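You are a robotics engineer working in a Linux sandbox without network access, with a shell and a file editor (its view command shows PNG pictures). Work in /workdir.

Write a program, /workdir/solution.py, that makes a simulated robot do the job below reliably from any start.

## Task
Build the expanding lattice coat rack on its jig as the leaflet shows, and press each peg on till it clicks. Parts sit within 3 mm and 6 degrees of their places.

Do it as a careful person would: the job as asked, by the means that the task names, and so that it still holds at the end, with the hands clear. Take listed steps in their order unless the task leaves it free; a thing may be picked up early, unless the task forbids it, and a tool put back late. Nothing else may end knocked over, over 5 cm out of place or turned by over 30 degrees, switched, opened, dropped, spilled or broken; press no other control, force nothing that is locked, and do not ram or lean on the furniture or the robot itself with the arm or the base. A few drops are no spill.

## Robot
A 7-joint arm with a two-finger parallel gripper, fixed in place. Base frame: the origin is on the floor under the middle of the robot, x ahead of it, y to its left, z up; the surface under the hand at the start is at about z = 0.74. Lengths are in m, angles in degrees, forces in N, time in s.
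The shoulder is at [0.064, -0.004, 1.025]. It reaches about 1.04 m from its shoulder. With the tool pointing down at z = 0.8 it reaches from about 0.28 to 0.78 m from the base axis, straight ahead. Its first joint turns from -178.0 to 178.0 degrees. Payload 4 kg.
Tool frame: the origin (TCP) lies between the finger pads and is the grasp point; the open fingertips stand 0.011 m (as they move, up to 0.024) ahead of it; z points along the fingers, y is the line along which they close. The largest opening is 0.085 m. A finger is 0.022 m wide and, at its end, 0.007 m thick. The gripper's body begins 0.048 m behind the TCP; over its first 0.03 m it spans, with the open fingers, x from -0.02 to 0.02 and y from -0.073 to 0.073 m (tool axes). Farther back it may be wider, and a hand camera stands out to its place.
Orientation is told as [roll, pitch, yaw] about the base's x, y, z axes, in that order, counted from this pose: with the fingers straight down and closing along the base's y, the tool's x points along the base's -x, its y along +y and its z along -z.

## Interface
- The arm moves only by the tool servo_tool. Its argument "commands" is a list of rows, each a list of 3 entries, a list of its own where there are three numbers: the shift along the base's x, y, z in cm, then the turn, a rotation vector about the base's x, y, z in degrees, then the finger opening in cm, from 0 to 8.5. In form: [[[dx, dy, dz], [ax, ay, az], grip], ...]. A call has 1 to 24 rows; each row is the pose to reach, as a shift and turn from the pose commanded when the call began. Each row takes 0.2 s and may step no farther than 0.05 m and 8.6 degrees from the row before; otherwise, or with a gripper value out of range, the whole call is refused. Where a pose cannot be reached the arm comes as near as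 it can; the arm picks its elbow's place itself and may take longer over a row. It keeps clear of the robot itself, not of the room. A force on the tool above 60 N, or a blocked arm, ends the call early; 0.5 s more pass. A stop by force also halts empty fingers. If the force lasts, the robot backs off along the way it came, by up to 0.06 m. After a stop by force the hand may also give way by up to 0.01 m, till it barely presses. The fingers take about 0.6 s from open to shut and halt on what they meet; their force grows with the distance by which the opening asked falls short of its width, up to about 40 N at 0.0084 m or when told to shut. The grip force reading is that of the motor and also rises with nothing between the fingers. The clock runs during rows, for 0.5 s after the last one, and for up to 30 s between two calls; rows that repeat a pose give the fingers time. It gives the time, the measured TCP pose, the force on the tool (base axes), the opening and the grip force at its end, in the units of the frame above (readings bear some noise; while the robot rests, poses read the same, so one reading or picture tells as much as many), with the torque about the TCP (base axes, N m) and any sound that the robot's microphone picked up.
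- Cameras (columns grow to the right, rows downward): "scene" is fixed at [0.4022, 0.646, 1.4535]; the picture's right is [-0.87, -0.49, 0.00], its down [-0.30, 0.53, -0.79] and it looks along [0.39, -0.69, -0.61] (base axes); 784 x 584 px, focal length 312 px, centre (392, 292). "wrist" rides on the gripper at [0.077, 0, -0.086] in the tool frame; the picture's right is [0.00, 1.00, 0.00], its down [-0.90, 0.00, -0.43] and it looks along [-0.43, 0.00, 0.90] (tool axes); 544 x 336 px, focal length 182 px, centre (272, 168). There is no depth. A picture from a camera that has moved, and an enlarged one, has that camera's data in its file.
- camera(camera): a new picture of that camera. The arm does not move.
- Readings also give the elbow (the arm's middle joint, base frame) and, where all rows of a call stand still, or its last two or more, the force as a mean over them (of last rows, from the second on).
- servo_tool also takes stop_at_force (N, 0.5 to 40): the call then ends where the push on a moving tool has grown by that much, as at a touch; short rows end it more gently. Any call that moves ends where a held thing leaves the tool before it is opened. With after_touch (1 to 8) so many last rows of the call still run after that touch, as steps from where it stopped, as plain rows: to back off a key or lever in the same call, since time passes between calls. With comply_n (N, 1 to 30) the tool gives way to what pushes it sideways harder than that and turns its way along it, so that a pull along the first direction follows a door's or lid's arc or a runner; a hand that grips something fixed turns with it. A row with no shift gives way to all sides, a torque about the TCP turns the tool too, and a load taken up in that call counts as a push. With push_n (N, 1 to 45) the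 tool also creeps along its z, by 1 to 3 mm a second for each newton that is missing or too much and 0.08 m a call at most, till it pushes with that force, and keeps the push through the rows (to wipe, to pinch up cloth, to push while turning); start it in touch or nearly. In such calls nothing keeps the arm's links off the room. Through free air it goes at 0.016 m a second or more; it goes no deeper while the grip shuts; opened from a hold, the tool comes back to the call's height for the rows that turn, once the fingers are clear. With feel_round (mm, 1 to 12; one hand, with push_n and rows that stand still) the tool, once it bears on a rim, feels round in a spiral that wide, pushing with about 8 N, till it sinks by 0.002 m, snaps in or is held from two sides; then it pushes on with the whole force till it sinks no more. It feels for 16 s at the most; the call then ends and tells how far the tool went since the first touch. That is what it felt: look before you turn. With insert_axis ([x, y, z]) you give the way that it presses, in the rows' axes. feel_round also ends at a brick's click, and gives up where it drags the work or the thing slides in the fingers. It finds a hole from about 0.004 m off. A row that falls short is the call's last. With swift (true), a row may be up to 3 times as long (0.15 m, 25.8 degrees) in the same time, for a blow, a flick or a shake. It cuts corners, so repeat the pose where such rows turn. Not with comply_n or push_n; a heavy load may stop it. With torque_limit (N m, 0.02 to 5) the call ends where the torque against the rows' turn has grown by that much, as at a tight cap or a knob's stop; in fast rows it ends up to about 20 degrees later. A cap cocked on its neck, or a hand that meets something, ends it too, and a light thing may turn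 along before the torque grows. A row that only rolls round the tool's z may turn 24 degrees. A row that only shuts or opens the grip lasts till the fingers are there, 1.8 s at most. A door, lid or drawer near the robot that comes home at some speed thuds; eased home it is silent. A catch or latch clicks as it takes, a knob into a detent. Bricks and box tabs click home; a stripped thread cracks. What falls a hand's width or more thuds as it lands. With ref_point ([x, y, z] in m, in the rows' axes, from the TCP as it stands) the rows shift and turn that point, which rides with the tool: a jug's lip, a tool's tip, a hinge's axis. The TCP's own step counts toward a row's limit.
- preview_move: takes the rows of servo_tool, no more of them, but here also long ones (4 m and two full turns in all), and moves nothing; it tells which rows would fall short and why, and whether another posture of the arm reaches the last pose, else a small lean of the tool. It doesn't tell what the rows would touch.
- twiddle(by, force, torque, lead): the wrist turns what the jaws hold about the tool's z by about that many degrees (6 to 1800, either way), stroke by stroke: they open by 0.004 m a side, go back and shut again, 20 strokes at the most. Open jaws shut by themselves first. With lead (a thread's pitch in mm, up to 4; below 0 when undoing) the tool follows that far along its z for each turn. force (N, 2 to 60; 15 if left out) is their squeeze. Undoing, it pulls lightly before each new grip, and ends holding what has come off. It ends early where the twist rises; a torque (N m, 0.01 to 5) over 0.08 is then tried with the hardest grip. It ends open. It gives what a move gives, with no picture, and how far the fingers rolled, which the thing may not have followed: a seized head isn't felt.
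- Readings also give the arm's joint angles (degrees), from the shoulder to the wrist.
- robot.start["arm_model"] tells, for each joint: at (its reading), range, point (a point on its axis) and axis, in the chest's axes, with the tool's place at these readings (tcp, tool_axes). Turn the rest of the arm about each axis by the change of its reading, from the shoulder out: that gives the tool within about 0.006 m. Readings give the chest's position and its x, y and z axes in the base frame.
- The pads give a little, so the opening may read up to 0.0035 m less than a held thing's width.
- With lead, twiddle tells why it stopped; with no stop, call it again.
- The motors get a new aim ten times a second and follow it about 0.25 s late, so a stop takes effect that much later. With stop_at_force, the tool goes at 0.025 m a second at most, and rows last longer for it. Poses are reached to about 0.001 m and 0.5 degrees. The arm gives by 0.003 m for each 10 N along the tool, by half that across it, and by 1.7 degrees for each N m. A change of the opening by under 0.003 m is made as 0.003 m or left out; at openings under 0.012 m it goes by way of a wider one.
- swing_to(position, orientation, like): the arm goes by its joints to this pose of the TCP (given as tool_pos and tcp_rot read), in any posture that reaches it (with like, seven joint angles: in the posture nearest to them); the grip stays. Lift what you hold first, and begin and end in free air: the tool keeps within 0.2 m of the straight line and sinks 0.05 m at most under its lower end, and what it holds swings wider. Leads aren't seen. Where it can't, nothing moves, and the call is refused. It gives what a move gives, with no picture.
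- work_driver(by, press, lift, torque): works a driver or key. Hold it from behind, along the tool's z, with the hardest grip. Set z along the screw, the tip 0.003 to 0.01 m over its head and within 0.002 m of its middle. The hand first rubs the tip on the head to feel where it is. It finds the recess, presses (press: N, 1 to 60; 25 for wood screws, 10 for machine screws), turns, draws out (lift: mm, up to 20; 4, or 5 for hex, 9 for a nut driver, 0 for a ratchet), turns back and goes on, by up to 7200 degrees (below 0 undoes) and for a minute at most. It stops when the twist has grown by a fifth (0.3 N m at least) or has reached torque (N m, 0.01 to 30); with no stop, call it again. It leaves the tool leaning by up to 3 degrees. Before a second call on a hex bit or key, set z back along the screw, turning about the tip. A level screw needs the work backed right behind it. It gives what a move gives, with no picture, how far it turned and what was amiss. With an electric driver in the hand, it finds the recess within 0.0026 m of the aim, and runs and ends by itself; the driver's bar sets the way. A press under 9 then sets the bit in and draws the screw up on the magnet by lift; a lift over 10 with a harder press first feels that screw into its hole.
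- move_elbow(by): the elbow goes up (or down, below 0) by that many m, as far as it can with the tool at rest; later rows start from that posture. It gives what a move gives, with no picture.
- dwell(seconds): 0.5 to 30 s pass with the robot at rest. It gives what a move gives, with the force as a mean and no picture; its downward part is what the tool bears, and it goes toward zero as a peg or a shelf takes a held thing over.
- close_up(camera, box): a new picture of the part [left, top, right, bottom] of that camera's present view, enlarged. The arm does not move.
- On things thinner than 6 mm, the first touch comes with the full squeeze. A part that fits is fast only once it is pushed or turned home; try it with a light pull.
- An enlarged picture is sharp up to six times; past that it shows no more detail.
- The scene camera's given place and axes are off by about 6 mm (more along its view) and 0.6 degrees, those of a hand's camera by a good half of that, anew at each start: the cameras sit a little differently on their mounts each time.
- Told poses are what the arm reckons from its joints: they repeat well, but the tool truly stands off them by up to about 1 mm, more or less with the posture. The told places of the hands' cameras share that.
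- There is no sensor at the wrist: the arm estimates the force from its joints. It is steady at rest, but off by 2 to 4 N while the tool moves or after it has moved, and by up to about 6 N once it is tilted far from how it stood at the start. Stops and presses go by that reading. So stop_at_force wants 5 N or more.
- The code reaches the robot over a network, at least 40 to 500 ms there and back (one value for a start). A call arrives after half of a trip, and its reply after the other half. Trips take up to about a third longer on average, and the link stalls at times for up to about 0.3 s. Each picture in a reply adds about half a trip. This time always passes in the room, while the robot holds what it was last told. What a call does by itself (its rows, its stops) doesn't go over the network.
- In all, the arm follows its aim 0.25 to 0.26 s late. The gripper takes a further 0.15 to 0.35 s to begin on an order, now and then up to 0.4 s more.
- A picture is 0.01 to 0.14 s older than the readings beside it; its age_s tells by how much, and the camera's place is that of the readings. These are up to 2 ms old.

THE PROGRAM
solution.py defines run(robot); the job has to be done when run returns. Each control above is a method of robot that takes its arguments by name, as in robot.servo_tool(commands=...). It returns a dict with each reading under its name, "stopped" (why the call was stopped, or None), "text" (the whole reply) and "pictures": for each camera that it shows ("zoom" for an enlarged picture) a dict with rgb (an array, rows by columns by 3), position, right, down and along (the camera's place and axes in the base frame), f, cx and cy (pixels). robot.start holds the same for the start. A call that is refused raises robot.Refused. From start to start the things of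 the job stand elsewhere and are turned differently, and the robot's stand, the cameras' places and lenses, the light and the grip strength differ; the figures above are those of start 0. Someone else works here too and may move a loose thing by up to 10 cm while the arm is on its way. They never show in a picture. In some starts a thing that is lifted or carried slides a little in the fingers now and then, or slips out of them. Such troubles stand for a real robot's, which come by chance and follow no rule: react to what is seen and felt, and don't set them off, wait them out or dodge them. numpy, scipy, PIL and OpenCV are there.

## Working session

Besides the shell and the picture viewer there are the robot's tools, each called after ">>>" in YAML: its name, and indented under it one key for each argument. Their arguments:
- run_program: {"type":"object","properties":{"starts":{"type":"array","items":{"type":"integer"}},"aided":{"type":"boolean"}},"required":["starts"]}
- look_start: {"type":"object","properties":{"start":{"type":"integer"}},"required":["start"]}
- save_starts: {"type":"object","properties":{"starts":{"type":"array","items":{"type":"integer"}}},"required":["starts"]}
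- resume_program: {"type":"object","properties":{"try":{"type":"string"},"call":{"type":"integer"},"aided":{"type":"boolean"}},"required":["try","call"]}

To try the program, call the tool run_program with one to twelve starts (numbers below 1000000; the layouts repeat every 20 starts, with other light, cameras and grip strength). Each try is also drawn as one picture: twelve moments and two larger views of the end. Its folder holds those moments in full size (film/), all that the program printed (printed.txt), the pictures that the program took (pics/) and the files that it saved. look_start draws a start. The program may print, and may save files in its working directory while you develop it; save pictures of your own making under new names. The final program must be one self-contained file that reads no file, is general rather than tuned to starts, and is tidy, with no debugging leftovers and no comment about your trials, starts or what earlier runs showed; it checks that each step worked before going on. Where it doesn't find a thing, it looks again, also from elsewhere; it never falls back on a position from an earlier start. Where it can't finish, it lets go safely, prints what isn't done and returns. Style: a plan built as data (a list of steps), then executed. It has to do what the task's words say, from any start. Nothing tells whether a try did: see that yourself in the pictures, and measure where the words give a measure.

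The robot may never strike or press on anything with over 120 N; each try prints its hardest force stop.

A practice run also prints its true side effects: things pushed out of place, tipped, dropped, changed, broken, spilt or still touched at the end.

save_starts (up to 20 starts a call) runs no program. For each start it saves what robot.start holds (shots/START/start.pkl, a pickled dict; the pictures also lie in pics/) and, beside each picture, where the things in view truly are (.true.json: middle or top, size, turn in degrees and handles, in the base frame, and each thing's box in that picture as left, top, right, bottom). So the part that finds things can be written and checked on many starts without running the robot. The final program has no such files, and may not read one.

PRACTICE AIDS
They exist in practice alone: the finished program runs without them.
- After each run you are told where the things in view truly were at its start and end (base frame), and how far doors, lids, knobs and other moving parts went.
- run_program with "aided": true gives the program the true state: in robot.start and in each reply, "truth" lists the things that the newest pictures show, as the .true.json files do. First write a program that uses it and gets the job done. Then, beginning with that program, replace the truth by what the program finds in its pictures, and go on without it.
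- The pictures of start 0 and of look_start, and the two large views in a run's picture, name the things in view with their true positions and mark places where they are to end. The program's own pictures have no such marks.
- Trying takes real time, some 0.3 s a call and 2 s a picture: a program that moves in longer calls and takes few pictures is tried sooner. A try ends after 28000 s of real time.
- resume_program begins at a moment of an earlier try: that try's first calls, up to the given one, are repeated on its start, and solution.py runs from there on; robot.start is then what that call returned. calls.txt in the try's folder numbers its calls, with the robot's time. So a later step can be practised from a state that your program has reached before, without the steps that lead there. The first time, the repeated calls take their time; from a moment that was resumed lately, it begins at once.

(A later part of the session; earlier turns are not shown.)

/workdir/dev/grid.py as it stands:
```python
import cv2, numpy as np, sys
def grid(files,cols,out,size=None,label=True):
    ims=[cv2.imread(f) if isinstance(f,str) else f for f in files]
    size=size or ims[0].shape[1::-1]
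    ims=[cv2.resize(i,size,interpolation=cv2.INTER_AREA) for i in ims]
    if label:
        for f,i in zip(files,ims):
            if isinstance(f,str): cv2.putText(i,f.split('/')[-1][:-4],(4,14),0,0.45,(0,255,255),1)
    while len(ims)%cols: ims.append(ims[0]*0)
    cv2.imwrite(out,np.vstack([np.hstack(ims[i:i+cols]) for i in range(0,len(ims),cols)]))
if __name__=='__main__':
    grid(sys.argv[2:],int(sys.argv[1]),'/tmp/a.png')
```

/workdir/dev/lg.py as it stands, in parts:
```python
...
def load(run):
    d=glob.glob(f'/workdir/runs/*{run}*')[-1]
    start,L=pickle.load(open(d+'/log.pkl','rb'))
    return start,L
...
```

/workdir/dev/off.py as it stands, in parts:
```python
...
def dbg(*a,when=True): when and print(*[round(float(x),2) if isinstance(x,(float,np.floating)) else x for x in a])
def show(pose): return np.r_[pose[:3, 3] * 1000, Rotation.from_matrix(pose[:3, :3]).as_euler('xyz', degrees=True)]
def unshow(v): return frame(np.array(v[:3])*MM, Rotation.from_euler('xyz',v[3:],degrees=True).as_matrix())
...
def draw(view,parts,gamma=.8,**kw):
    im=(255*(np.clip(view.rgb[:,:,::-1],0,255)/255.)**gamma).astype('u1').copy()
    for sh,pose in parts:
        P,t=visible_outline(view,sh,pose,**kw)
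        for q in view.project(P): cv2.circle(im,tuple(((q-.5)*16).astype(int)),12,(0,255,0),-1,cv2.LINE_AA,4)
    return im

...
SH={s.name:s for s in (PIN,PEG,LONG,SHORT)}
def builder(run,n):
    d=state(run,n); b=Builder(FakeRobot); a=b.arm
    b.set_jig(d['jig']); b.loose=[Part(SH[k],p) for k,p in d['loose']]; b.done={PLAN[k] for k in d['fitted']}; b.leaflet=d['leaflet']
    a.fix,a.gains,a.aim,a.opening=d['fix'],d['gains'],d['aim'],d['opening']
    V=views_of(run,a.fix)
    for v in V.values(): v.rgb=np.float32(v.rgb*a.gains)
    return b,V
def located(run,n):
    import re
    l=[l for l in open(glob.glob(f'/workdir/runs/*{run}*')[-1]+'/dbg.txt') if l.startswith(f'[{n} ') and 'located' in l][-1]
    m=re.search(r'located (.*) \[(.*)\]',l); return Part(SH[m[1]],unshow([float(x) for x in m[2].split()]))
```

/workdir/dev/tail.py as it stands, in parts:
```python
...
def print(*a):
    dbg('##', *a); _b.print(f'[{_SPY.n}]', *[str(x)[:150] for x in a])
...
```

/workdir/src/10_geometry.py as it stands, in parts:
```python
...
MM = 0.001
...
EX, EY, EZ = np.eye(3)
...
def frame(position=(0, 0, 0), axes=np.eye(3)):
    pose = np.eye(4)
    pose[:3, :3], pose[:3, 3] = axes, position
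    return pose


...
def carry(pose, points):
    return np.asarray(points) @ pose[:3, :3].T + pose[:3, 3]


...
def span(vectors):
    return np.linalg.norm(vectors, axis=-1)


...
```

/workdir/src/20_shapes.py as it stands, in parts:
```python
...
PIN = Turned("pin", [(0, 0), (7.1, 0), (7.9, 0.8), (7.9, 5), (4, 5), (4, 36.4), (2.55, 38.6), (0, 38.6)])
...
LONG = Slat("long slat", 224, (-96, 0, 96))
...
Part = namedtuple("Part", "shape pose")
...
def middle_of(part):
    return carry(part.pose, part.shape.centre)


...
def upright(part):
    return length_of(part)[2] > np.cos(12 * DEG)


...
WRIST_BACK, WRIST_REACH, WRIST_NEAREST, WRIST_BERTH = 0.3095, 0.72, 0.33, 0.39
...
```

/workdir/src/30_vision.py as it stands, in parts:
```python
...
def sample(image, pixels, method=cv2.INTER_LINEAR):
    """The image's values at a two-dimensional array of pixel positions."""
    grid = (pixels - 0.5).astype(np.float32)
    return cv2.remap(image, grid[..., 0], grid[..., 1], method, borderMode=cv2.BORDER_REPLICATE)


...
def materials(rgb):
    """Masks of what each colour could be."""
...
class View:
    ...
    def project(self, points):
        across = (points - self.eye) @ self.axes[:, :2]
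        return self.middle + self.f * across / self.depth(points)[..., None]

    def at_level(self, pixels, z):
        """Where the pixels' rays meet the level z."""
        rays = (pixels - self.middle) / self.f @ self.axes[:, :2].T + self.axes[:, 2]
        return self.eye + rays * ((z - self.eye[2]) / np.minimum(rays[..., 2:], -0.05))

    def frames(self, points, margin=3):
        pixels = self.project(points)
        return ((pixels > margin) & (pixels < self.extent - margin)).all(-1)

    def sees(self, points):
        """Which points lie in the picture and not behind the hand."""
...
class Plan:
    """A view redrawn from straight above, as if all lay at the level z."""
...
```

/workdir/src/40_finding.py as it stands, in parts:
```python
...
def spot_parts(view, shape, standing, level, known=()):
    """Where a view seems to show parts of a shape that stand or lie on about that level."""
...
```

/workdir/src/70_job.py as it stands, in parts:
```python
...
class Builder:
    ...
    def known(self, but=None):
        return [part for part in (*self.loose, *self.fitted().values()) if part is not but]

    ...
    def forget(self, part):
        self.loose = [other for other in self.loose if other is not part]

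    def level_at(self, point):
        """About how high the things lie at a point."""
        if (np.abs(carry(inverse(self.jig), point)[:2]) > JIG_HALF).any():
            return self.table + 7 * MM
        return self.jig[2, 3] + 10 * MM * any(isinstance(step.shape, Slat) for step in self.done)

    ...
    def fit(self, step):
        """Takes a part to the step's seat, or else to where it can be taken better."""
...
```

View /tmp/a.png

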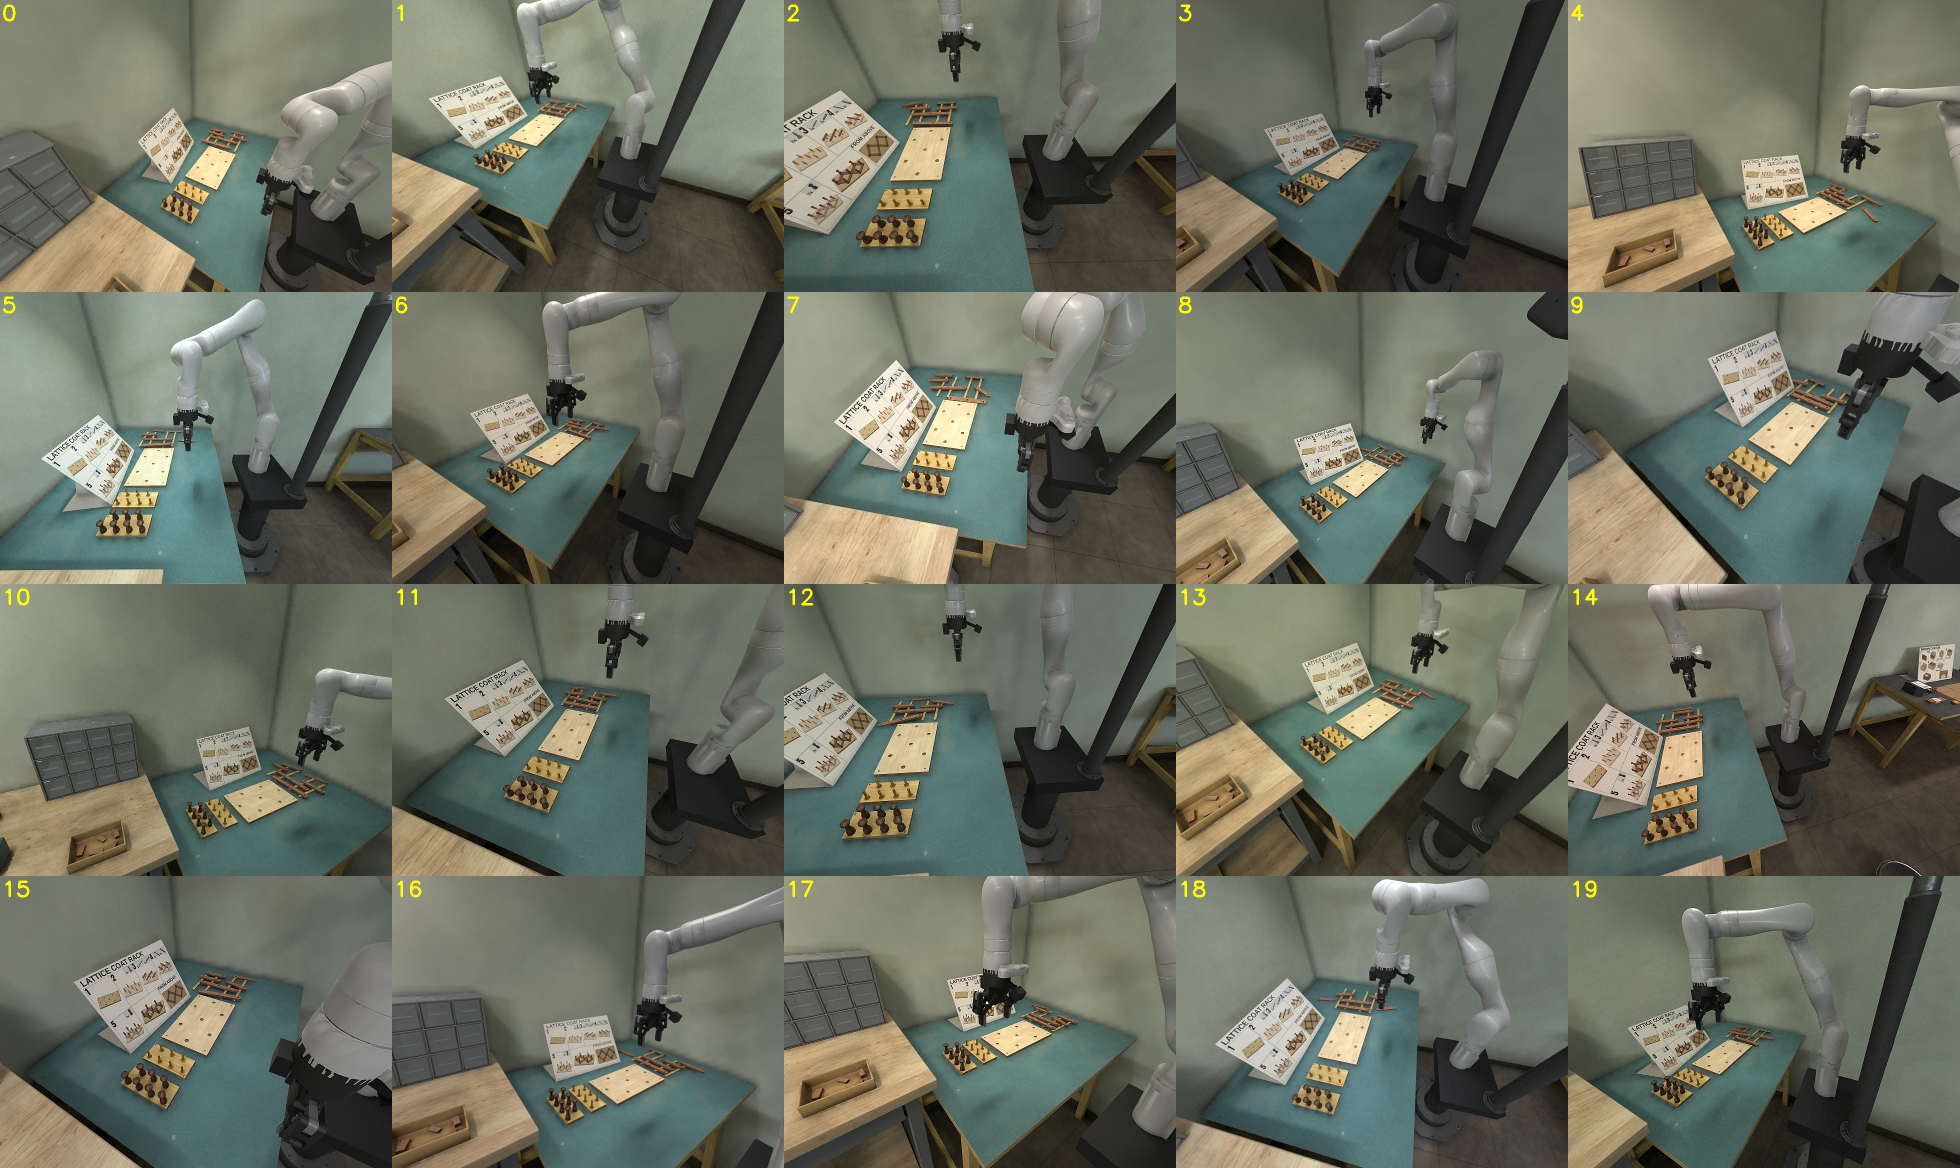

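```bash
cd /workdir && cat > /tmp/t2.py <<'EOF'
exec(open('/workdir/dev/off.py').read())
b,V=builder('017_start4',279)
start,L=lg.load('017_start4')
for n,name,kw,q in L:
    if 'blocked' in (q.get('stopped') or ''):
        h=frame(q['tool_pos'],Rotation.from_euler('xyz',q['tcp_rot'],degrees=True).as_matrix()@np.diag([-1.,1,-1]))
        print(n,carry(h,-WRIST_BACK*EZ)*1000,q['joint angles'],[l for l in q['text'].split('\n') if 'leant' in l])
ims=[]
for n,v in V.items():
    if n<40 and v.f<200 and n>18:
        P=Plan(v,b.table,cell=2*MM,limit=.7)
        m=materials(P.rgb)['table']&P.valid
        pts=P.points[m]
        print(n,v.eye,np.percentile(pts[:,1],[.05,99.95]),np.percentile(pts[:,0],[.05,99.95]))
        im=np.clip(v.rgb[:,:,::-1],0,255).astype('u1').copy(); im2=im.copy(); im2[materials(v.rgb)['table']]=(0,0,255); ims+=[im,im2]
grid(ims,4,'/tmp/a.png',size=(408,252))
# nearest approach of the wrist to the wall in all runs
for d in sorted(glob.glob('/workdir/runs/01[4-7]*')):
    try: start,L=lg.load(d.split('/')[-1])
    except Exception: continue
    ys=[(carry(frame(q['tool_pos'],Rotation.from_euler('xyz',q['tcp_rot'],degrees=True).as_matrix()@np.diag([-1.,1,-1])),-WRIST_BACK*EZ)[1],n) for n,_,_,q in L if 'tool_pos' in q]
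    print(d[-12:],np.round(min(ys),3),np.round(max(ys),3))
EOF
python /tmp/t2.py
```

```text
280 [ 564.57 -502.94 1038.17] [-50.0, 78.6, -25.3, 27.9, -15.2, 55.4, 70.4] ['the forearm leant on something, up to 29 N']
289 [ 566.9  -503.04 1041.17] [-49.2, 78.5, -22.3, 26.9, -17.9, 56.5, 70.5] ['the forearm leant on something, up to 28 N']
298 [ 568.29 -503.97 1038.63] [-48.9, 79.0, -21.9, 26.0, -20.4, 56.4, 72.9] ['the forearm leant on something, up to 42 N']
307 [ 567.75 -503.92 1034.69] [-48.9, 79.2, -21.4, 26.2, -22.1, 56.3, 74.7] ['the forearm leant on something, up to 69 N']
316 [ 566.33 -503.45 1041.83] [-48.4, 78.0, -18.1, 27.0, -22.4, 57.2, 71.8] ['the forearm leant on something, up to 36 N']
325 [ 569.06 -503.7  1033.72] [-48.4, 79.5, -19.9, 25.4, -23.7, 56.8, 75.0] ['the forearm leant on something, up to 43 N']
334 [ 567.17 -504.37 1035.07] [-48.6, 79.0, -19.6, 26.3, -24.5, 56.4, 75.8] ['the forearm leant on something, up to 88 N']
343 [ 569.78 -503.75 1035.98] [-48.2, 79.3, -18.8, 25.2, -25.1, 57.2, 75.1] ['the forearm leant on something, up to 43 N']
352 [ 567.66 -491.97 1033.92] [-48.5, 76.9, -19.1, 31.6, -25.5, 53.2, 75.9] ['the forearm leant on something, up to 46 N']
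361 [ 567.48 -503.9  1036.66] [-48.2, 78.7, -17.5, 26.3, -25.5, 57.0, 74.0] ['the forearm leant on something, up to 72 N']
370 [ 566.34 -504.17 1037.25] [-48.4, 78.2, -17.4, 27.3, -25.0, 56.5, 73.8] ['the forearm leant on something, up to 42 N']
379 [ 567.56 -503.54 1036.89] [-48.1, 78.6, -17.2, 26.5, -24.4, 56.9, 73.1] ['the forearm leant on something, up to 39 N']
19 [0.7  0.03 0.95] [-0.52  0.22] [0.26 0.87]
21 [ 0.7  -0.03  0.93] [-0.54  0.48] [0.25 0.72]
23 [ 0.67 -0.02  1.07] [-0.52  0.48] [0.47 1.01]
26 [0.66 0.26 1.09] [-0.4   0.49] [0.26 0.8 ]
28 [ 0.66 -0.34  1.1 ] [-0.53  0.35] [0.27 0.8 ]
s/014_start0 [-0.35 42.  ] [ 0.27 40.  ]
s/014_start1 [-0.35 32.  ] [ 0.27 40.  ]
s/014_start2 [-0.34 43.  ] [ 0.27 41.  ]
s/014_start5 [-0.35 34.  ] [ 0.28 46.  ]
s/014_start7 [ -0.35 299.  ] [  0.28 215.  ]
s/014_start9 [-0.35 35.  ] [ 0.28 41.  ]
s/015_start0 [ -0.47 265.  ] [  0.35 359.  ]
s/015_start2 [ -0.46 243.  ] [ 0.25 24.  ]
s/015_start7 [-0.34 27.  ] [ 0.26 24.  ]
s/015_start9 [ -0.45 274.  ] [  0.35 517.  ]
/016_start16 [ -0.47 260.  ] [  0.35 434.  ]
s/016_start2 [ -0.48 279.  ] [  0.35 431.  ]
s/016_start7 [ -0.46 262.  ] [  0.35 405.  ]
s/016_start9 [ -0.45 423.  ] [  0.35 630.  ]
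/017_start17 [ -0.44 260.  ] [  0.35 396.  ]
/017_start18 [ -0.4 207. ] [  0.35 447.  ]
/017_start19 [ -0.45 441.  ] [ 0.28 65.  ]
s/017_start4 [ -0.5 334. ] [ 0.26 24.  ]
s/017_start5 [ -0.48 256.  ] [  0.35 437.  ]
s/017_start6 [ -0.4 244. ] [ 0.26 24.  ]
```

View /tmp/a.png

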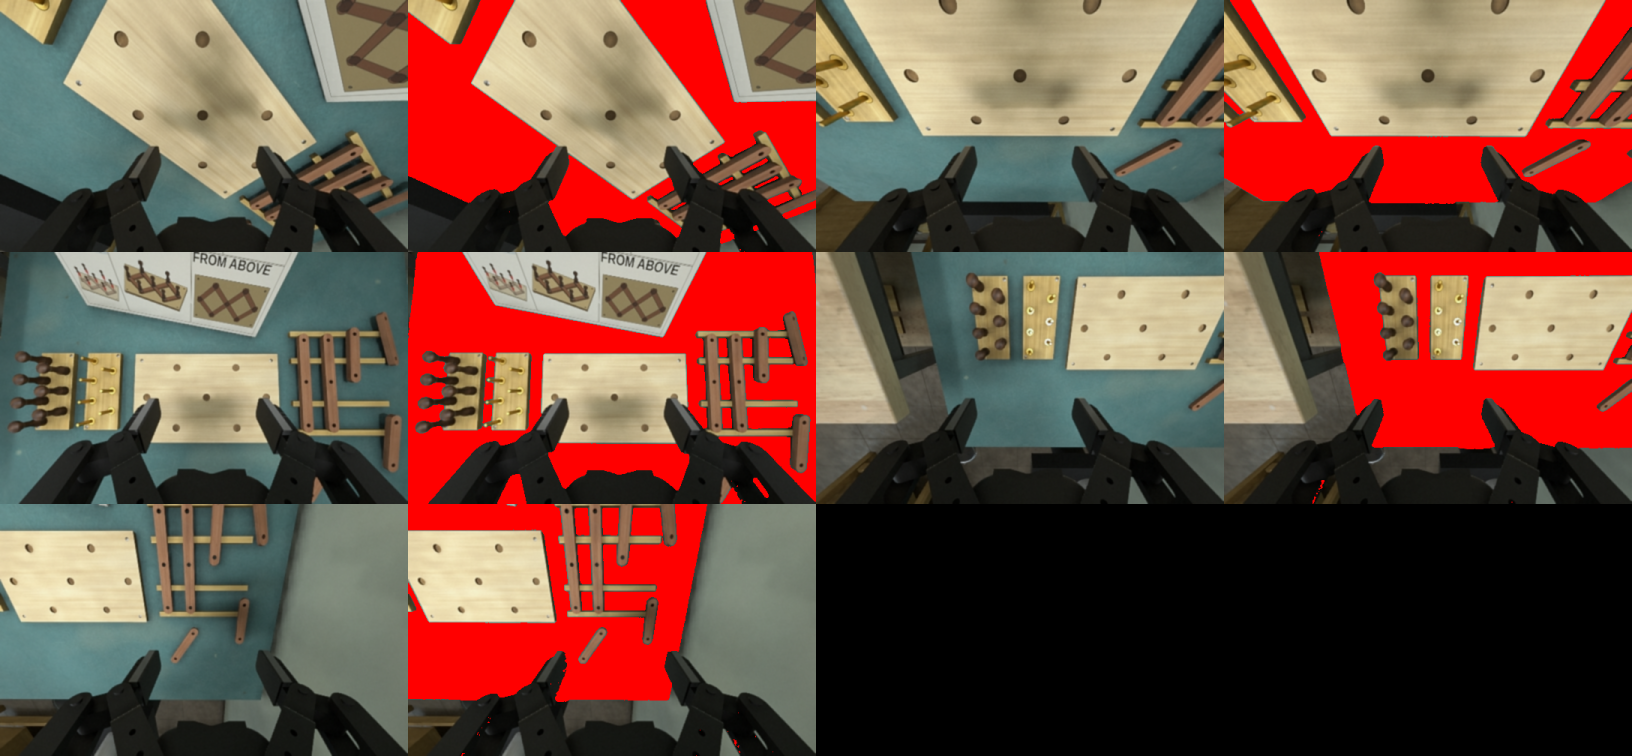

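```bash
cd /workdir && cat > /tmp/t2.py <<'EOF'
exec(open('/workdir/dev/off.py').read())
b,V=builder('017_start4',279)
for a,c in ((277,279),(286,288),(28,279)):
  A,B=V[a],V[c];res=[]
  for y in np.arange(-.64,-.52,.005):
    g=np.mgrid[.55:.85:150j,y:y:1j,.70:.92:110j].squeeze().transpose(1,2,0)
    ok=A.frames(g)&B.frames(g)&A.sees(g)&B.sees(g)&(A.at_level(A.project(g),.74)[...,1]<-.54)&(B.at_level(B.project(g),.74)[...,1]<-.54)
    ia,ib=[np.log(sample(v.rgb,v.project(g)).sum(-1)) for v in (A,B)]
    ia,ib=[cv2.GaussianBlur(i,(0,0),2)-cv2.GaussianBlur(i,(0,0),8) for i in (ia,ib)]
    ok=cv2.erode(ok.astype('u1'),np.ones((15,15)))>0
    if ok.sum()>200: res.append((round(np.corrcoef(ia[ok],ib[ok])[0,1],2),round(y,3),int(ok.sum())))
  print(a,c,sorted(res)[::-1][:4])
b,V=builder('017_start6',154)
for p in b.loose: print(p.shape.name,show(p.pose))
part=[p for p in b.loose if p.shape is LONG][0];b.forget(part);mid=middle_of(part)
others=[o for o in b.known() if span(middle_of(o)-mid)<0.2]
for s in spot_parts(V[158],LONG,False,b.level_at(mid),others)[:5]: print(show(s.part.pose),s.score)
import json
for s in range(20):
    T=json.load(open(f'/workdir/shots/{s}/pics/000_scene.true.json'))
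    T=T if isinstance(T,list) else T.get('things',T)
    if s==0: print([t for t in T if 'slat' in json.dumps(t)][0])
    print(s,[(t['name'][0],int(t['middle'][0]*1000),int(t['middle'][1]*1000),int(t['middle'][2]*1000),t.get('turn_deg',t.get('turn'))) for t in T if 'slat' in t['name']])
EOF
python /tmp/t2.py; grep spotted runs/017_start6/dbg.txt | grep slat | head -20
```

```text
277 279 [(np.float64(0.83), np.float64(-0.575), 2413), (np.float64(0.71), np.float64(-0.58), 2284), (np.float64(0.61), np.float64(-0.54), 1223), (np.float64(0.6), np.float64(-0.545), 1325)]
286 288 [(np.float64(0.88), np.float64(-0.575), 2306), (np.float64(0.81), np.float64(-0.58), 2174), (np.float64(0.75), np.float64(-0.585), 2041), (np.float64(0.63), np.float64(-0.55), 1324)]
28 279 [(np.float64(0.93), np.float64(-0.565), 1987), (np.float64(0.89), np.float64(-0.525), 476), (np.float64(0.86), np.float64(-0.57), 1921), (np.float64(0.85), np.float64(-0.53), 621)]
long slat [ 628.36 -228.06  756.43   13.07   -0.12   -9.08]
long slat [ 685.46 -305.52  758.47    4.02    2.49    0.16]
peg [664.97 303.53 749.03  -0.03   0.01  -0.  ]
peg [619.47 303.44 750.     0.02   0.03   0.  ]
peg [710.54 303.41 749.89   0.02  -0.04  -0.  ]
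short slat [ 752.89 -356.42  751.35   -0.43   -4.18   -2.24]
peg [642.09 348.32 746.58   0.05   0.01   0.  ]
peg [688.29 348.25 746.75   0.05  -0.03  -0.  ]
peg [595.87 348.51 746.27   0.03   0.04   0.  ]
peg [734.59 348.34 746.38   0.03  -0.05  -0.  ]
short slat [ 525.53 -387.16  747.27   -4.89   -4.5    16.43]
short slat [ 757.93 -424.71  755.76  -15.24   -6.33   14.79]
short slat [ 592.66 -456.22  749.9    33.22   -0.03   -3.62]
[ 649.6  -233.14  756.05    0.      0.    -10.  ] 0.42008832
[ 628.6  -231.64  756.05    0.      0.     -5.  ] 0.3611473
[ 634.6  -453.64  756.05    0.      0.     -2.5 ] 0.2458559
[ 574.6  -221.14  756.05    0.      0.     -2.5 ] 0.2416905
[ 618.1  -452.14  756.05    0.      0.     -2.5 ] 0.23928651
{'name': 'short slat', 'centre': [0.774, -0.416, 0.755], 'size': [0.128, 0.022, 0.01], 'yaw': 12.0, 'tilt': 0, 'foot_top_z': [0.75, 0.76], 'box': [421, 257, 451, 266]}
[28 58s]   spotted long slat False [ 628.4 -228.1  756.4   13.1   -0.1   -9.1] 0.8 0.93 1.0 False
[28 58s]   spotted long slat False [ 685.5 -305.5  758.5    4.     2.5    0.2] 0.71 1.0 1.0 False
[28 58s]   spotted short slat False [ 525.5 -387.2  747.3   -4.9   -4.5   16.4] 0.72 0.99 1.0 False
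[28 58s]   spotted short slat False [ 592.7 -456.2  749.9   33.2   -0.    -3.6] 0.61 0.94 0.97 False
[28 58s]   spotted short slat False [ 757.9 -424.7  755.8  -15.2   -6.3   14.8] 0.56 1.0 1.0 False
[28 58s]   spotted short slat False [ 752.9 -356.4  751.4   -0.4   -4.2   -2.2] 0.54 1.0 1.0 FalseTraceback (most recent call last):
  File "/tmp/t2.py", line 23, in <module>
    print(s,[(t['name'][0],int(t['middle'][0]*1000),int(t['middle'][1]*1000),int(t['middle'][2]*1000),t.get('turn_deg',t.get('turn'))) for t in T if 'slat' in t['name']])
                               ~^^^^^^^^^^
KeyError: 'middle'
```

```bash
cd /workdir
python - <<'EOF'
import json,glob
for s in range(20):
    T={}
    for f in glob.glob(f'/workdir/shots/{s}/pics/*.true.json'):
        J=json.load(open(f)); J=J if isinstance(J,list) else J.get('things',J)
        for t in J:
            if 'slat' in t['name']: T[tuple(t['centre'])]=t
    print(s,' '.join(f"{t['name'][0]}({c[0]*1000:.0f},{c[1]*1000:.0f},{c[2]*1000:.0f} y{t['yaw']:.0f} t{t['tilt']})" for c,t in sorted(T.items()) if c[0]>.7 and t['name'][0]=='s' or c[1]<-.44))
EOF
```

```text
0 s(611,-469,745 y6 t0) s(767,-362,755 y0 t0) s(774,-416,755 y12 t0)
1 s(536,-448,745 y-26 t0) s(744,-459,745 y-4 t0) s(762,-416,755 y-1 t0)
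2 s(611,-456,750 y4 t32) s(765,-385,755 y6 t0) s(826,-443,753 y8 t7)
3 s(783,-433,755 y-4 t0) s(842,-330,751 y0 t6)
4 s(747,-365,755 y-3 t0) s(785,-451,753 y16 t19)
5 s(581,-457,745 y0 t0) s(727,-477,745 y-13 t0) s(776,-392,755 y-3 t0)
6 s(593,-457,750 y-4 t31) s(751,-357,755 y-2 t0) s(757,-424,755 y13 t0)
7 s(617,-454,750 y1 t36) s(820,-442,753 y-2 t7) s(836,-378,752 y5 t6)
8 s(763,-427,755 y-2 t0) s(851,-304,751 y7 t5)
9 s(747,-451,753 y-13 t21) s(825,-380,753 y6 t7)
10 s(631,-464,745 y20 t0) s(786,-433,755 y24 t0) s(825,-367,753 y-4 t7)
11 s(764,-461,751 y22 t8) s(771,-371,755 y9 t0)
12 s(695,-472,745 y5 t0) s(770,-375,755 y1 t0)
13 s(531,-453,745 y-12 t0) s(774,-351,755 y5 t0) s(780,-425,755 y15 t0)
14 s(679,-470,745 y-5 t0) s(764,-345,755 y-4 t0)
15 s(588,-465,745 y6 t0) s(747,-414,755 y2 t0) s(758,-360,755 y2 t0)
16 s(788,-455,750 y4 t32) s(901,-273,745 y5 t0)
17 s(782,-399,755 y0 t0) s(833,-439,752 y-2 t6)
18 s(782,-366,755 y13 t0) s(896,-295,745 y8 t0)
19 s(588,-454,750 y0 t34) s(765,-349,755 y-1 t0) s(774,-428,755 y28 t0)
```

```bash
cd /workdir && awk -F'[][ ]' '$2>=36 && $2<=345' runs/017_start19/dbg.txt | grep -v "in place\|still\|as held\|mate\| upset" | cut -c1-170
```

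```text
[37 73s]   gripped 8.1 [ 1.3 -0.  -0.8 -0.1 -0.1 -0.1]
[40 78s] !! stopped in row 9: the held thing left the tool; the commanded pose is now the measured one
[40 78s] ## Trying to fit the pin at right: the arm stopped: stopped in row 9: the held thing left the tool; the commanded pose is now the measured one.
[44 81s]   spotted pin False [649.5 -27.4 762.1 179.4  47.8 -90. ] 0.63 0.93 0.58 False
[44 81s] fit the pin at right 
[48 89s]   located pin [650.  -25.8 760.  179.5  35.2 -84. ] 0.68 0.59 0.66
[48 89s]   located pin [649.7 -23.9 753.3   0.   -0.   -0. ] 0.32 0.34 0.01
[48 89s]   located pin [649.   13.8 752.4   0.    0.2   0. ] 0.16 0.47 0.94
[48 89s] ## Trying to fit the pin at right: the pin isn't where it was.
[52 95s]   spotted pin False [ 648.   -26.6  765.3 -176.6   46.9  -96.5] 0.63 0.82 0.63 True
[54 101s]   spotted pin False [650.3 -26.7 770.4 178.2  43.4 -90. ] 0.64 0.93 0.61 True
[78 192s] fit the pin at right 
[82 200s]   located pin [618.6 193.3 747.9   0.1  -0.   -0. ] 0.72 0.93 0.97
[82 200s]   grasp [618.6 193.2 792.2 180.    0.    0. ] held [   0.    -0.1   44.4 -179.9    0.     0. ] 18.0
[87 207s]   gripped 8.1 [-0.3  0.2  0.2  0.2 -0.1 -0.2]
[91 212s]   in hand [ 0.   0.1 -0.1  0.1  0.4  0. ] 0.99 8.1
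[93 215s]   down [-0.2  0.2  0.2  0.  -0.2 -0. ] [-2.2 -0.2  2.8]
[96 218s] fit the pin at far right 
[100 222s]   located pin [710.7 193.6 747.1   0.1  -0.   -0. ] 0.71 0.91 1.0
[100 222s]   grasp [710.6 193.5 791.5 180.    0.    0. ] held [   0.    -0.1   44.4 -179.9    0.     0. ] 18.0
[105 228s]   gripped 8.1 [-0.1  0.2  0.5  0.   0.  -0.1]
[109 234s]   in hand [ 0.3 -0.2  0.4 -0.1  0.   0. ] 0.97 8.1
[110 235s] !! stopped in row 4: the held thing left the tool; the commanded pose is now the measured one
[110 235s] ## Trying to fit the pin at far right: the arm stopped: stopped in row 4: the held thing left the tool; the commanded pose is now the measured one.
[115 239s]   spotted pin True [717.7 -91.2 754.9  -0.1   0.   -0. ] 0.4 0.71 0.61 False
[115 239s]   spotted pin False [652.3 -28.8 766.  175.6  54.1 -82.3] 0.61 0.93 0.58 False
[115 239s] fit the pin at far right 
[119 247s]   located pin [ 650.1  -25.7  760.6 -179.5   36.3  -84. ] 0.68 0.58 0.68
[119 247s]   located pin [649.6 -23.7 753.4  -0.1  -0.1   0. ] 0.32 0.31 0.02
[119 247s] ## Trying to fit the pin at far right: the pin isn't where it was.
[124 253s]   spotted pin False [ 648.2  -26.3  764.  -175.4   43.4  -95.9] 0.65 0.92 0.62 True
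[126 261s]   spotted pin False [650.3 -26.6 773.9 178.9  48.7 -89.6] 0.63 0.93 0.65 True
[126 261s]   spotted pin False [ 717.7  -93.4  759.4 -178.9   76.6  179.7] 0.4 0.96 0.95 False
[126 261s] fit the pin at far right 
[130 270s]   located pin [715.  -93.6 760.2 169.8  89.4 171.2] 0.44 0.9 0.94
[130 270s]   grasp [746.  -92.9 779.7 180.    0.    1.4] held [-31.    0.   19.5   0.  -89.4 180. ] 13.0
[135 277s]   gripped 7.7 [-0.2  0.2  0.2  0.2 -0.1  0.2]
[140 284s]   in hand [ 1.3  0.4 -0.2  0.  -0.2 -0. ] 1.0 7.7
[140 284s]   put down [450.1 -13.2 769.7 180.   -0.2  90. ] [449.7 -44.1 748.9 -90.   89.8   0.2]
[144 290s] fit the pin at far right 
[148 295s]   located pin [ 449.9  -42.7  748.3 -179.8   83.5  -90. ] 0.58 0.84 0.96
[148 295s]   grasp [ 450.   -11.6  763.9 -180.   -55.   -90.1] held [  5.1  -0.   34.3 180.   41.5   0. ] 18.0
[153 306s]   gripped 8.1 [ 0.  -0.1 -0.2  0.2  0.1  0. ]
[158 313s]   in hand [-1.5 -0.4  0.8 -0.2  0.5 -0. ] 0.94 8.1
[158 313s]   put down [450.1 -45.2 769.2 180.   41.  -90. ] [449.5 -24.8 740.6  -0.3   0.  -89.9]
[162 319s] fit the pin at far right 
[166 324s]   located pin [449.6 -25.9 740.8  -0.    0.   -0. ] 0.54 0.98 0.97
[166 324s]   grasp [449.7 -25.9 785.1 180.    0.    0. ] held [ -0.    0.   44.4 180.   -0.    0. ] 18.0
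[171 330s]   gripped 8.1 [-0.3  0.1  0.   0.1 -0.1  0.1]
[176 337s]   in hand [-0.2  0.3 -0.1 -0.   0.4  0. ] 1.0 8.1
[178 339s]   down [ 0.1 -0.  -0.   0.2 -0.  -0. ] [ 0.6 -0.3  1.5]
[181 342s] fit the pin at near right 
[185 346s] ## Trying to fit the pin at near right: the pin isn't where it was.
[191 350s]   spotted pin True [582.4 -92.9 753.9  -0.   -0.    0. ] 0.36 0.75 0.0 False
[191 350s]   spotted pin False [ 650.7  -31.8  781.5 -176.1   49.5  -82.3] 0.61 0.88 0.53 False
[191 350s] fit the pin at near right 
[195 359s]   located pin [ 650.1  -25.8  760.  -178.9   49.6  -84. ] 0.69 0.65 0.74
[195 359s] ## Trying to fit the pin at near right: there is no room to grasp the pin.
[199 367s] fit the pin at near right 
[203 371s]   located pin [641.8 237.2 747.7   0.1  -0.   -0. ] 0.75 0.93 1.0
[203 371s]   grasp [641.8 237.2 792.1 180.    0.    0. ] held [   0.    -0.1   44.4 -179.9    0.     0. ] 18.0
[208 378s]   gripped 8.1 [ 0.   0.1 -0.1 -0.1  0.1 -0.1]
[212 383s]   in hand [-0.1 -0.4 -0.  -0.1  0.3 -0. ] 0.99 8.1
[214 386s]   down [ 0.1  0.2  0.1 -0.2 -0.2 -0. ] [0.  0.9 2.4]
[217 389s] fit the pin at middle 
[221 393s]   located pin [687.7 237.4 747.6   0.1  -0.   -0. ] 0.72 0.92 1.0
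[221 393s]   grasp [687.7 237.3 792.  180.    0.    0. ] held [   0.    -0.1   44.4 -179.9    0.     0. ] 18.0
[226 399s]   gripped 8.1 [-0.1 -0.4 -0.  -0.2  0.3 -0.2]
[231 405s]   in hand [-0.2  0.1  0.2 -0.3  0.4 -0. ] 0.96 8.1
[233 408s]   down [-0.1 -0.2 -0.  -0.   0.  -0. ] [-0.3  0.6  1.8]
[236 411s] fit the pin at far left 
[240 415s]   located pin [595.9 237.3 746.9   0.1   0.1   0. ] 0.65 0.64 0.76
[240 415s]   grasp [595.9 237.3 791.3 180.    0.    0. ] held [  -0.    -0.    44.4 -179.9   -0.1    0. ] 18.0
[245 421s]   gripped 8.1 [-0.2  0.2  0.1  0.   0.1 -0.1]
[250 426s]   in hand [-0.2 -0.4  0.4 -0.2  0.1 -0. ] 0.97 8.1
[252 429s]   down [-0.2 -0.5 -0.4 -0.3 -0.2 -0. ] [-0.5  0.9  1.9]
[255 432s] fit the pin at near left 
[259 435s]   located pin [733.7 237.1 747.6   0.1  -0.   -0. ] 0.72 0.92 1.0
[259 435s]   grasp [732.3 237.  792.9 180.   -5.    0. ] held [  -2.6   -0.    45.2 -179.9   -5.     0. ] 18.0
[264 441s]   gripped 8.1 [-0.4  0.6  0.3 -0.   0.   0.1]
[269 447s]   in hand [-0.2 -0.6 -0.3  0.1 -0.2 -0. ] 0.94 8.1
[271 450s]   down [-0.3  0.1 -0.6  0.1  0.1  0.1] [-1.   0.7 -0.2]
[274 453s] fit the pin at left 
[278 456s]   located pin [659.   21.  763.8 179.6  82.7  84. ] 0.58 0.87 0.99
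[278 456s]   grasp [657.1   1.2 780.  180.    0.   84.4] held [ 19.8   0.   16.2   0.   82.7 180. ] 18.0
[284 466s]   gripped 7.7 [ 0.3 -0.1  0.   0.2  0.1 -0.2]
[291 474s]   in hand [0.5 1.  0.  0.1 0.1 0. ] 0.98 7.7
[291 474s]   put down [450.4 -22.9 766.9 180.    7.1  90. ] [449.6  -5.5 748.9 -90.  -89.8 179.9]
[295 479s] fit the pin at left 
[299 485s]   located pin [ 449.4   -8.4  743.9 -178.6   77.2   90.6] 0.63 0.8 0.94
[299 485s] ## Trying to fit the pin at left: there is no room to grasp the pin.
[307 493s] fit the pin at left 
[311 498s]   located pin [ 450.    -6.7  747.9 -179.8   83.    90. ] 0.61 0.84 0.96
[311 498s]   grasp [449.9 -20.3 763.9 180.  -55.   89.8] held [  -5.3    0.    20.4 -180.    42.     0. ] 25.8
[316 509s]   gripped 15.5 [ 0.2 -0.4 -0.1 -0.  -0.2  0.2]
[321 516s]   in hand [-1.8  0.8  1.2  1.5  3.3  0.1] 0.97 15.5
[321 516s]   put down [449.5  -5.9 766.6 180.   38.9  90. ] [449.1 -24.8 755.2   1.6  -0.   90.2]
[325 522s] fit the pin at left 
[329 528s]   located pin [449.3 -22.4 741.3  -0.1   0.   -0. ] 0.57 0.93 0.97
[329 528s]   grasp [449.3 -22.4 785.6 180.    0.    0. ] held [ -0.    0.   44.4 179.9  -0.    0. ] 18.0
[334 534s]   gripped 8.1 [-0.2  0.2  0.3  0.1 -0.1 -0.1]
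[339 540s]   in hand [-0.4 -0.2 -3.3  0.2  0.1 -0. ] 0.97 8.1
[341 543s]   down [-0.1 -0.3 -0.7  0.1  0.2  0.1] [-0.5  0.4  2.1]
[344 546s] fit the long slat at near left - middle - far right 
```

```bash
cd /workdir && python dev/lg.py pics 017_start19 44 46 48 183 185 195 238 240 299
```

```text
(no output)
```

View /tmp/a.png

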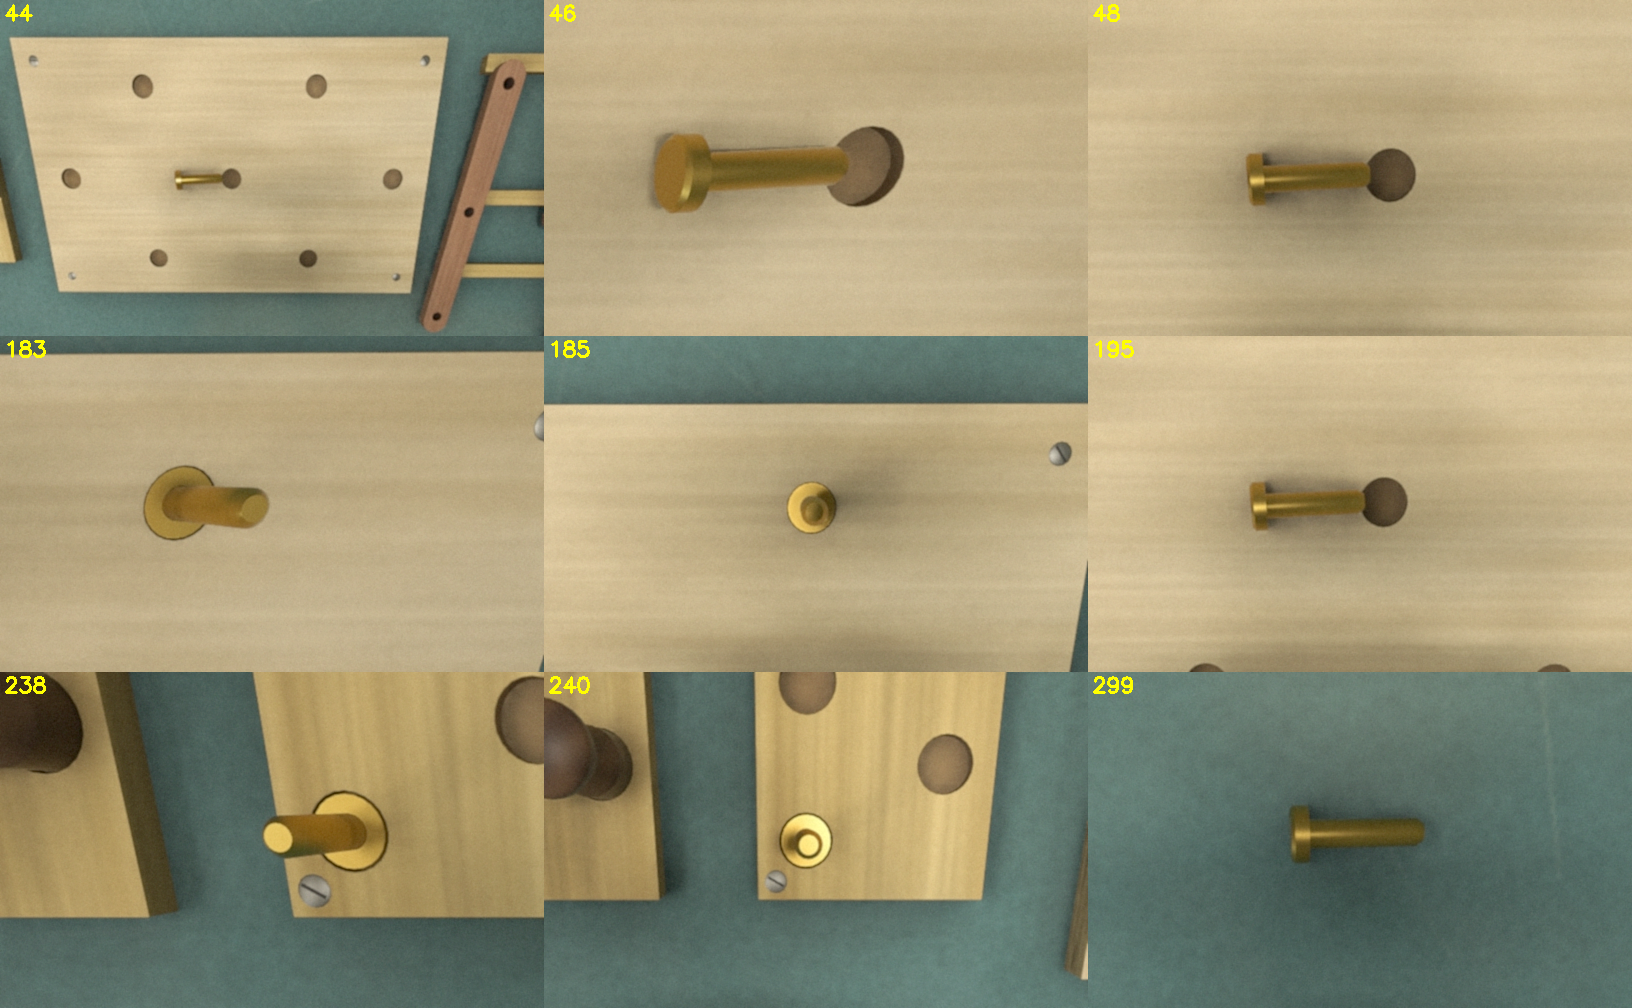

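```bash
cd /workdir && cat > /tmp/t3.py <<'EOF'
exec(open('/workdir/dev/off.py').read())
import re,collections
rows=collections.defaultdict(list)
for f in sorted(glob.glob('/workdir/runs/01[5-7]*/dbg.txt')):
    L=open(f).read().split('\n')
    for i,l in enumerate(L[:-1]):
        m=re.search(r'located (.*) \[(.*)\] (\S+) (\S+) (\S+)',l)
        if m and ' grasp ' in L[i+1]:
            p=Part(SH[m[1]],unshow([float(x) for x in m[2].split()]))
            rows[m[1],bool(upright(p))].append((float(m[4]),float(m[5])))
for k,v in rows.items():
    v=np.array(v);print(k,len(v),'support',np.sort(v[:,0])[:8],'tint',np.sort(v[:,1])[:8])
b,V=builder('017_start19',236)
p=located('017_start19',240);others=[o for o in b.known() if .01<span(middle_of(o)-middle_of(p))<.2]
for ns in ((238,),(240,),(238,240)):
    f=fit([V[n] for n in ns],PIN,p.pose,(3,3,3,.1,.1,.01),others=others);print(ns,show(f.pose),f.support)
grid([draw(V[n],[p],others=others) for n in (238,240)],2,'/tmp/a.png',size=(816,504))
EOF
python /tmp/t3.py
```

```text
('pin', True) 102 support [0.64 0.75 0.78 0.78 0.79 0.81 0.81 0.81] tint [0.41 0.43 0.45 0.45 0.46 0.46 0.53 0.56]
('long slat', False) 41 support [0.76 0.94 0.96 0.97 0.97 0.98 0.98 0.98] tint [0.97 0.98 0.98 0.98 0.98 0.98 0.98 0.98]
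('short slat', False) 92 support [0.88 0.9  0.92 0.93 0.93 0.94 0.95 0.95] tint [0.89 0.9  0.9  0.9  0.91 0.97 0.97 0.97]
('peg', True) 65 support [0.85 0.86 0.86 0.86 0.87 0.87 0.87 0.87] tint [1. 1. 1. 1. 1. 1. 1. 1.]
('pin', False) 10 support [0.65 0.8  0.8  0.84 0.84 0.87 0.9  0.91] tint [0.74 0.94 0.94 0.96 0.96 0.97 0.99 0.99]
('peg', False) 17 support [0.86 0.87 0.89 0.89 0.89 0.89 0.9  0.91] tint [0.92 0.95 0.95 0.95 0.95 0.95 0.95 0.95]
(238,) [595.93 236.98 747.79   0.17   0.06  -0.  ] 0.8783783783783784
(240,) [595.42 237.53 750.05   0.09   0.05  -0.  ] 0.8928571428571429
(238, 240) [595.82 237.42 746.76   0.11   0.12   0.  ] 0.6398601398601399
```

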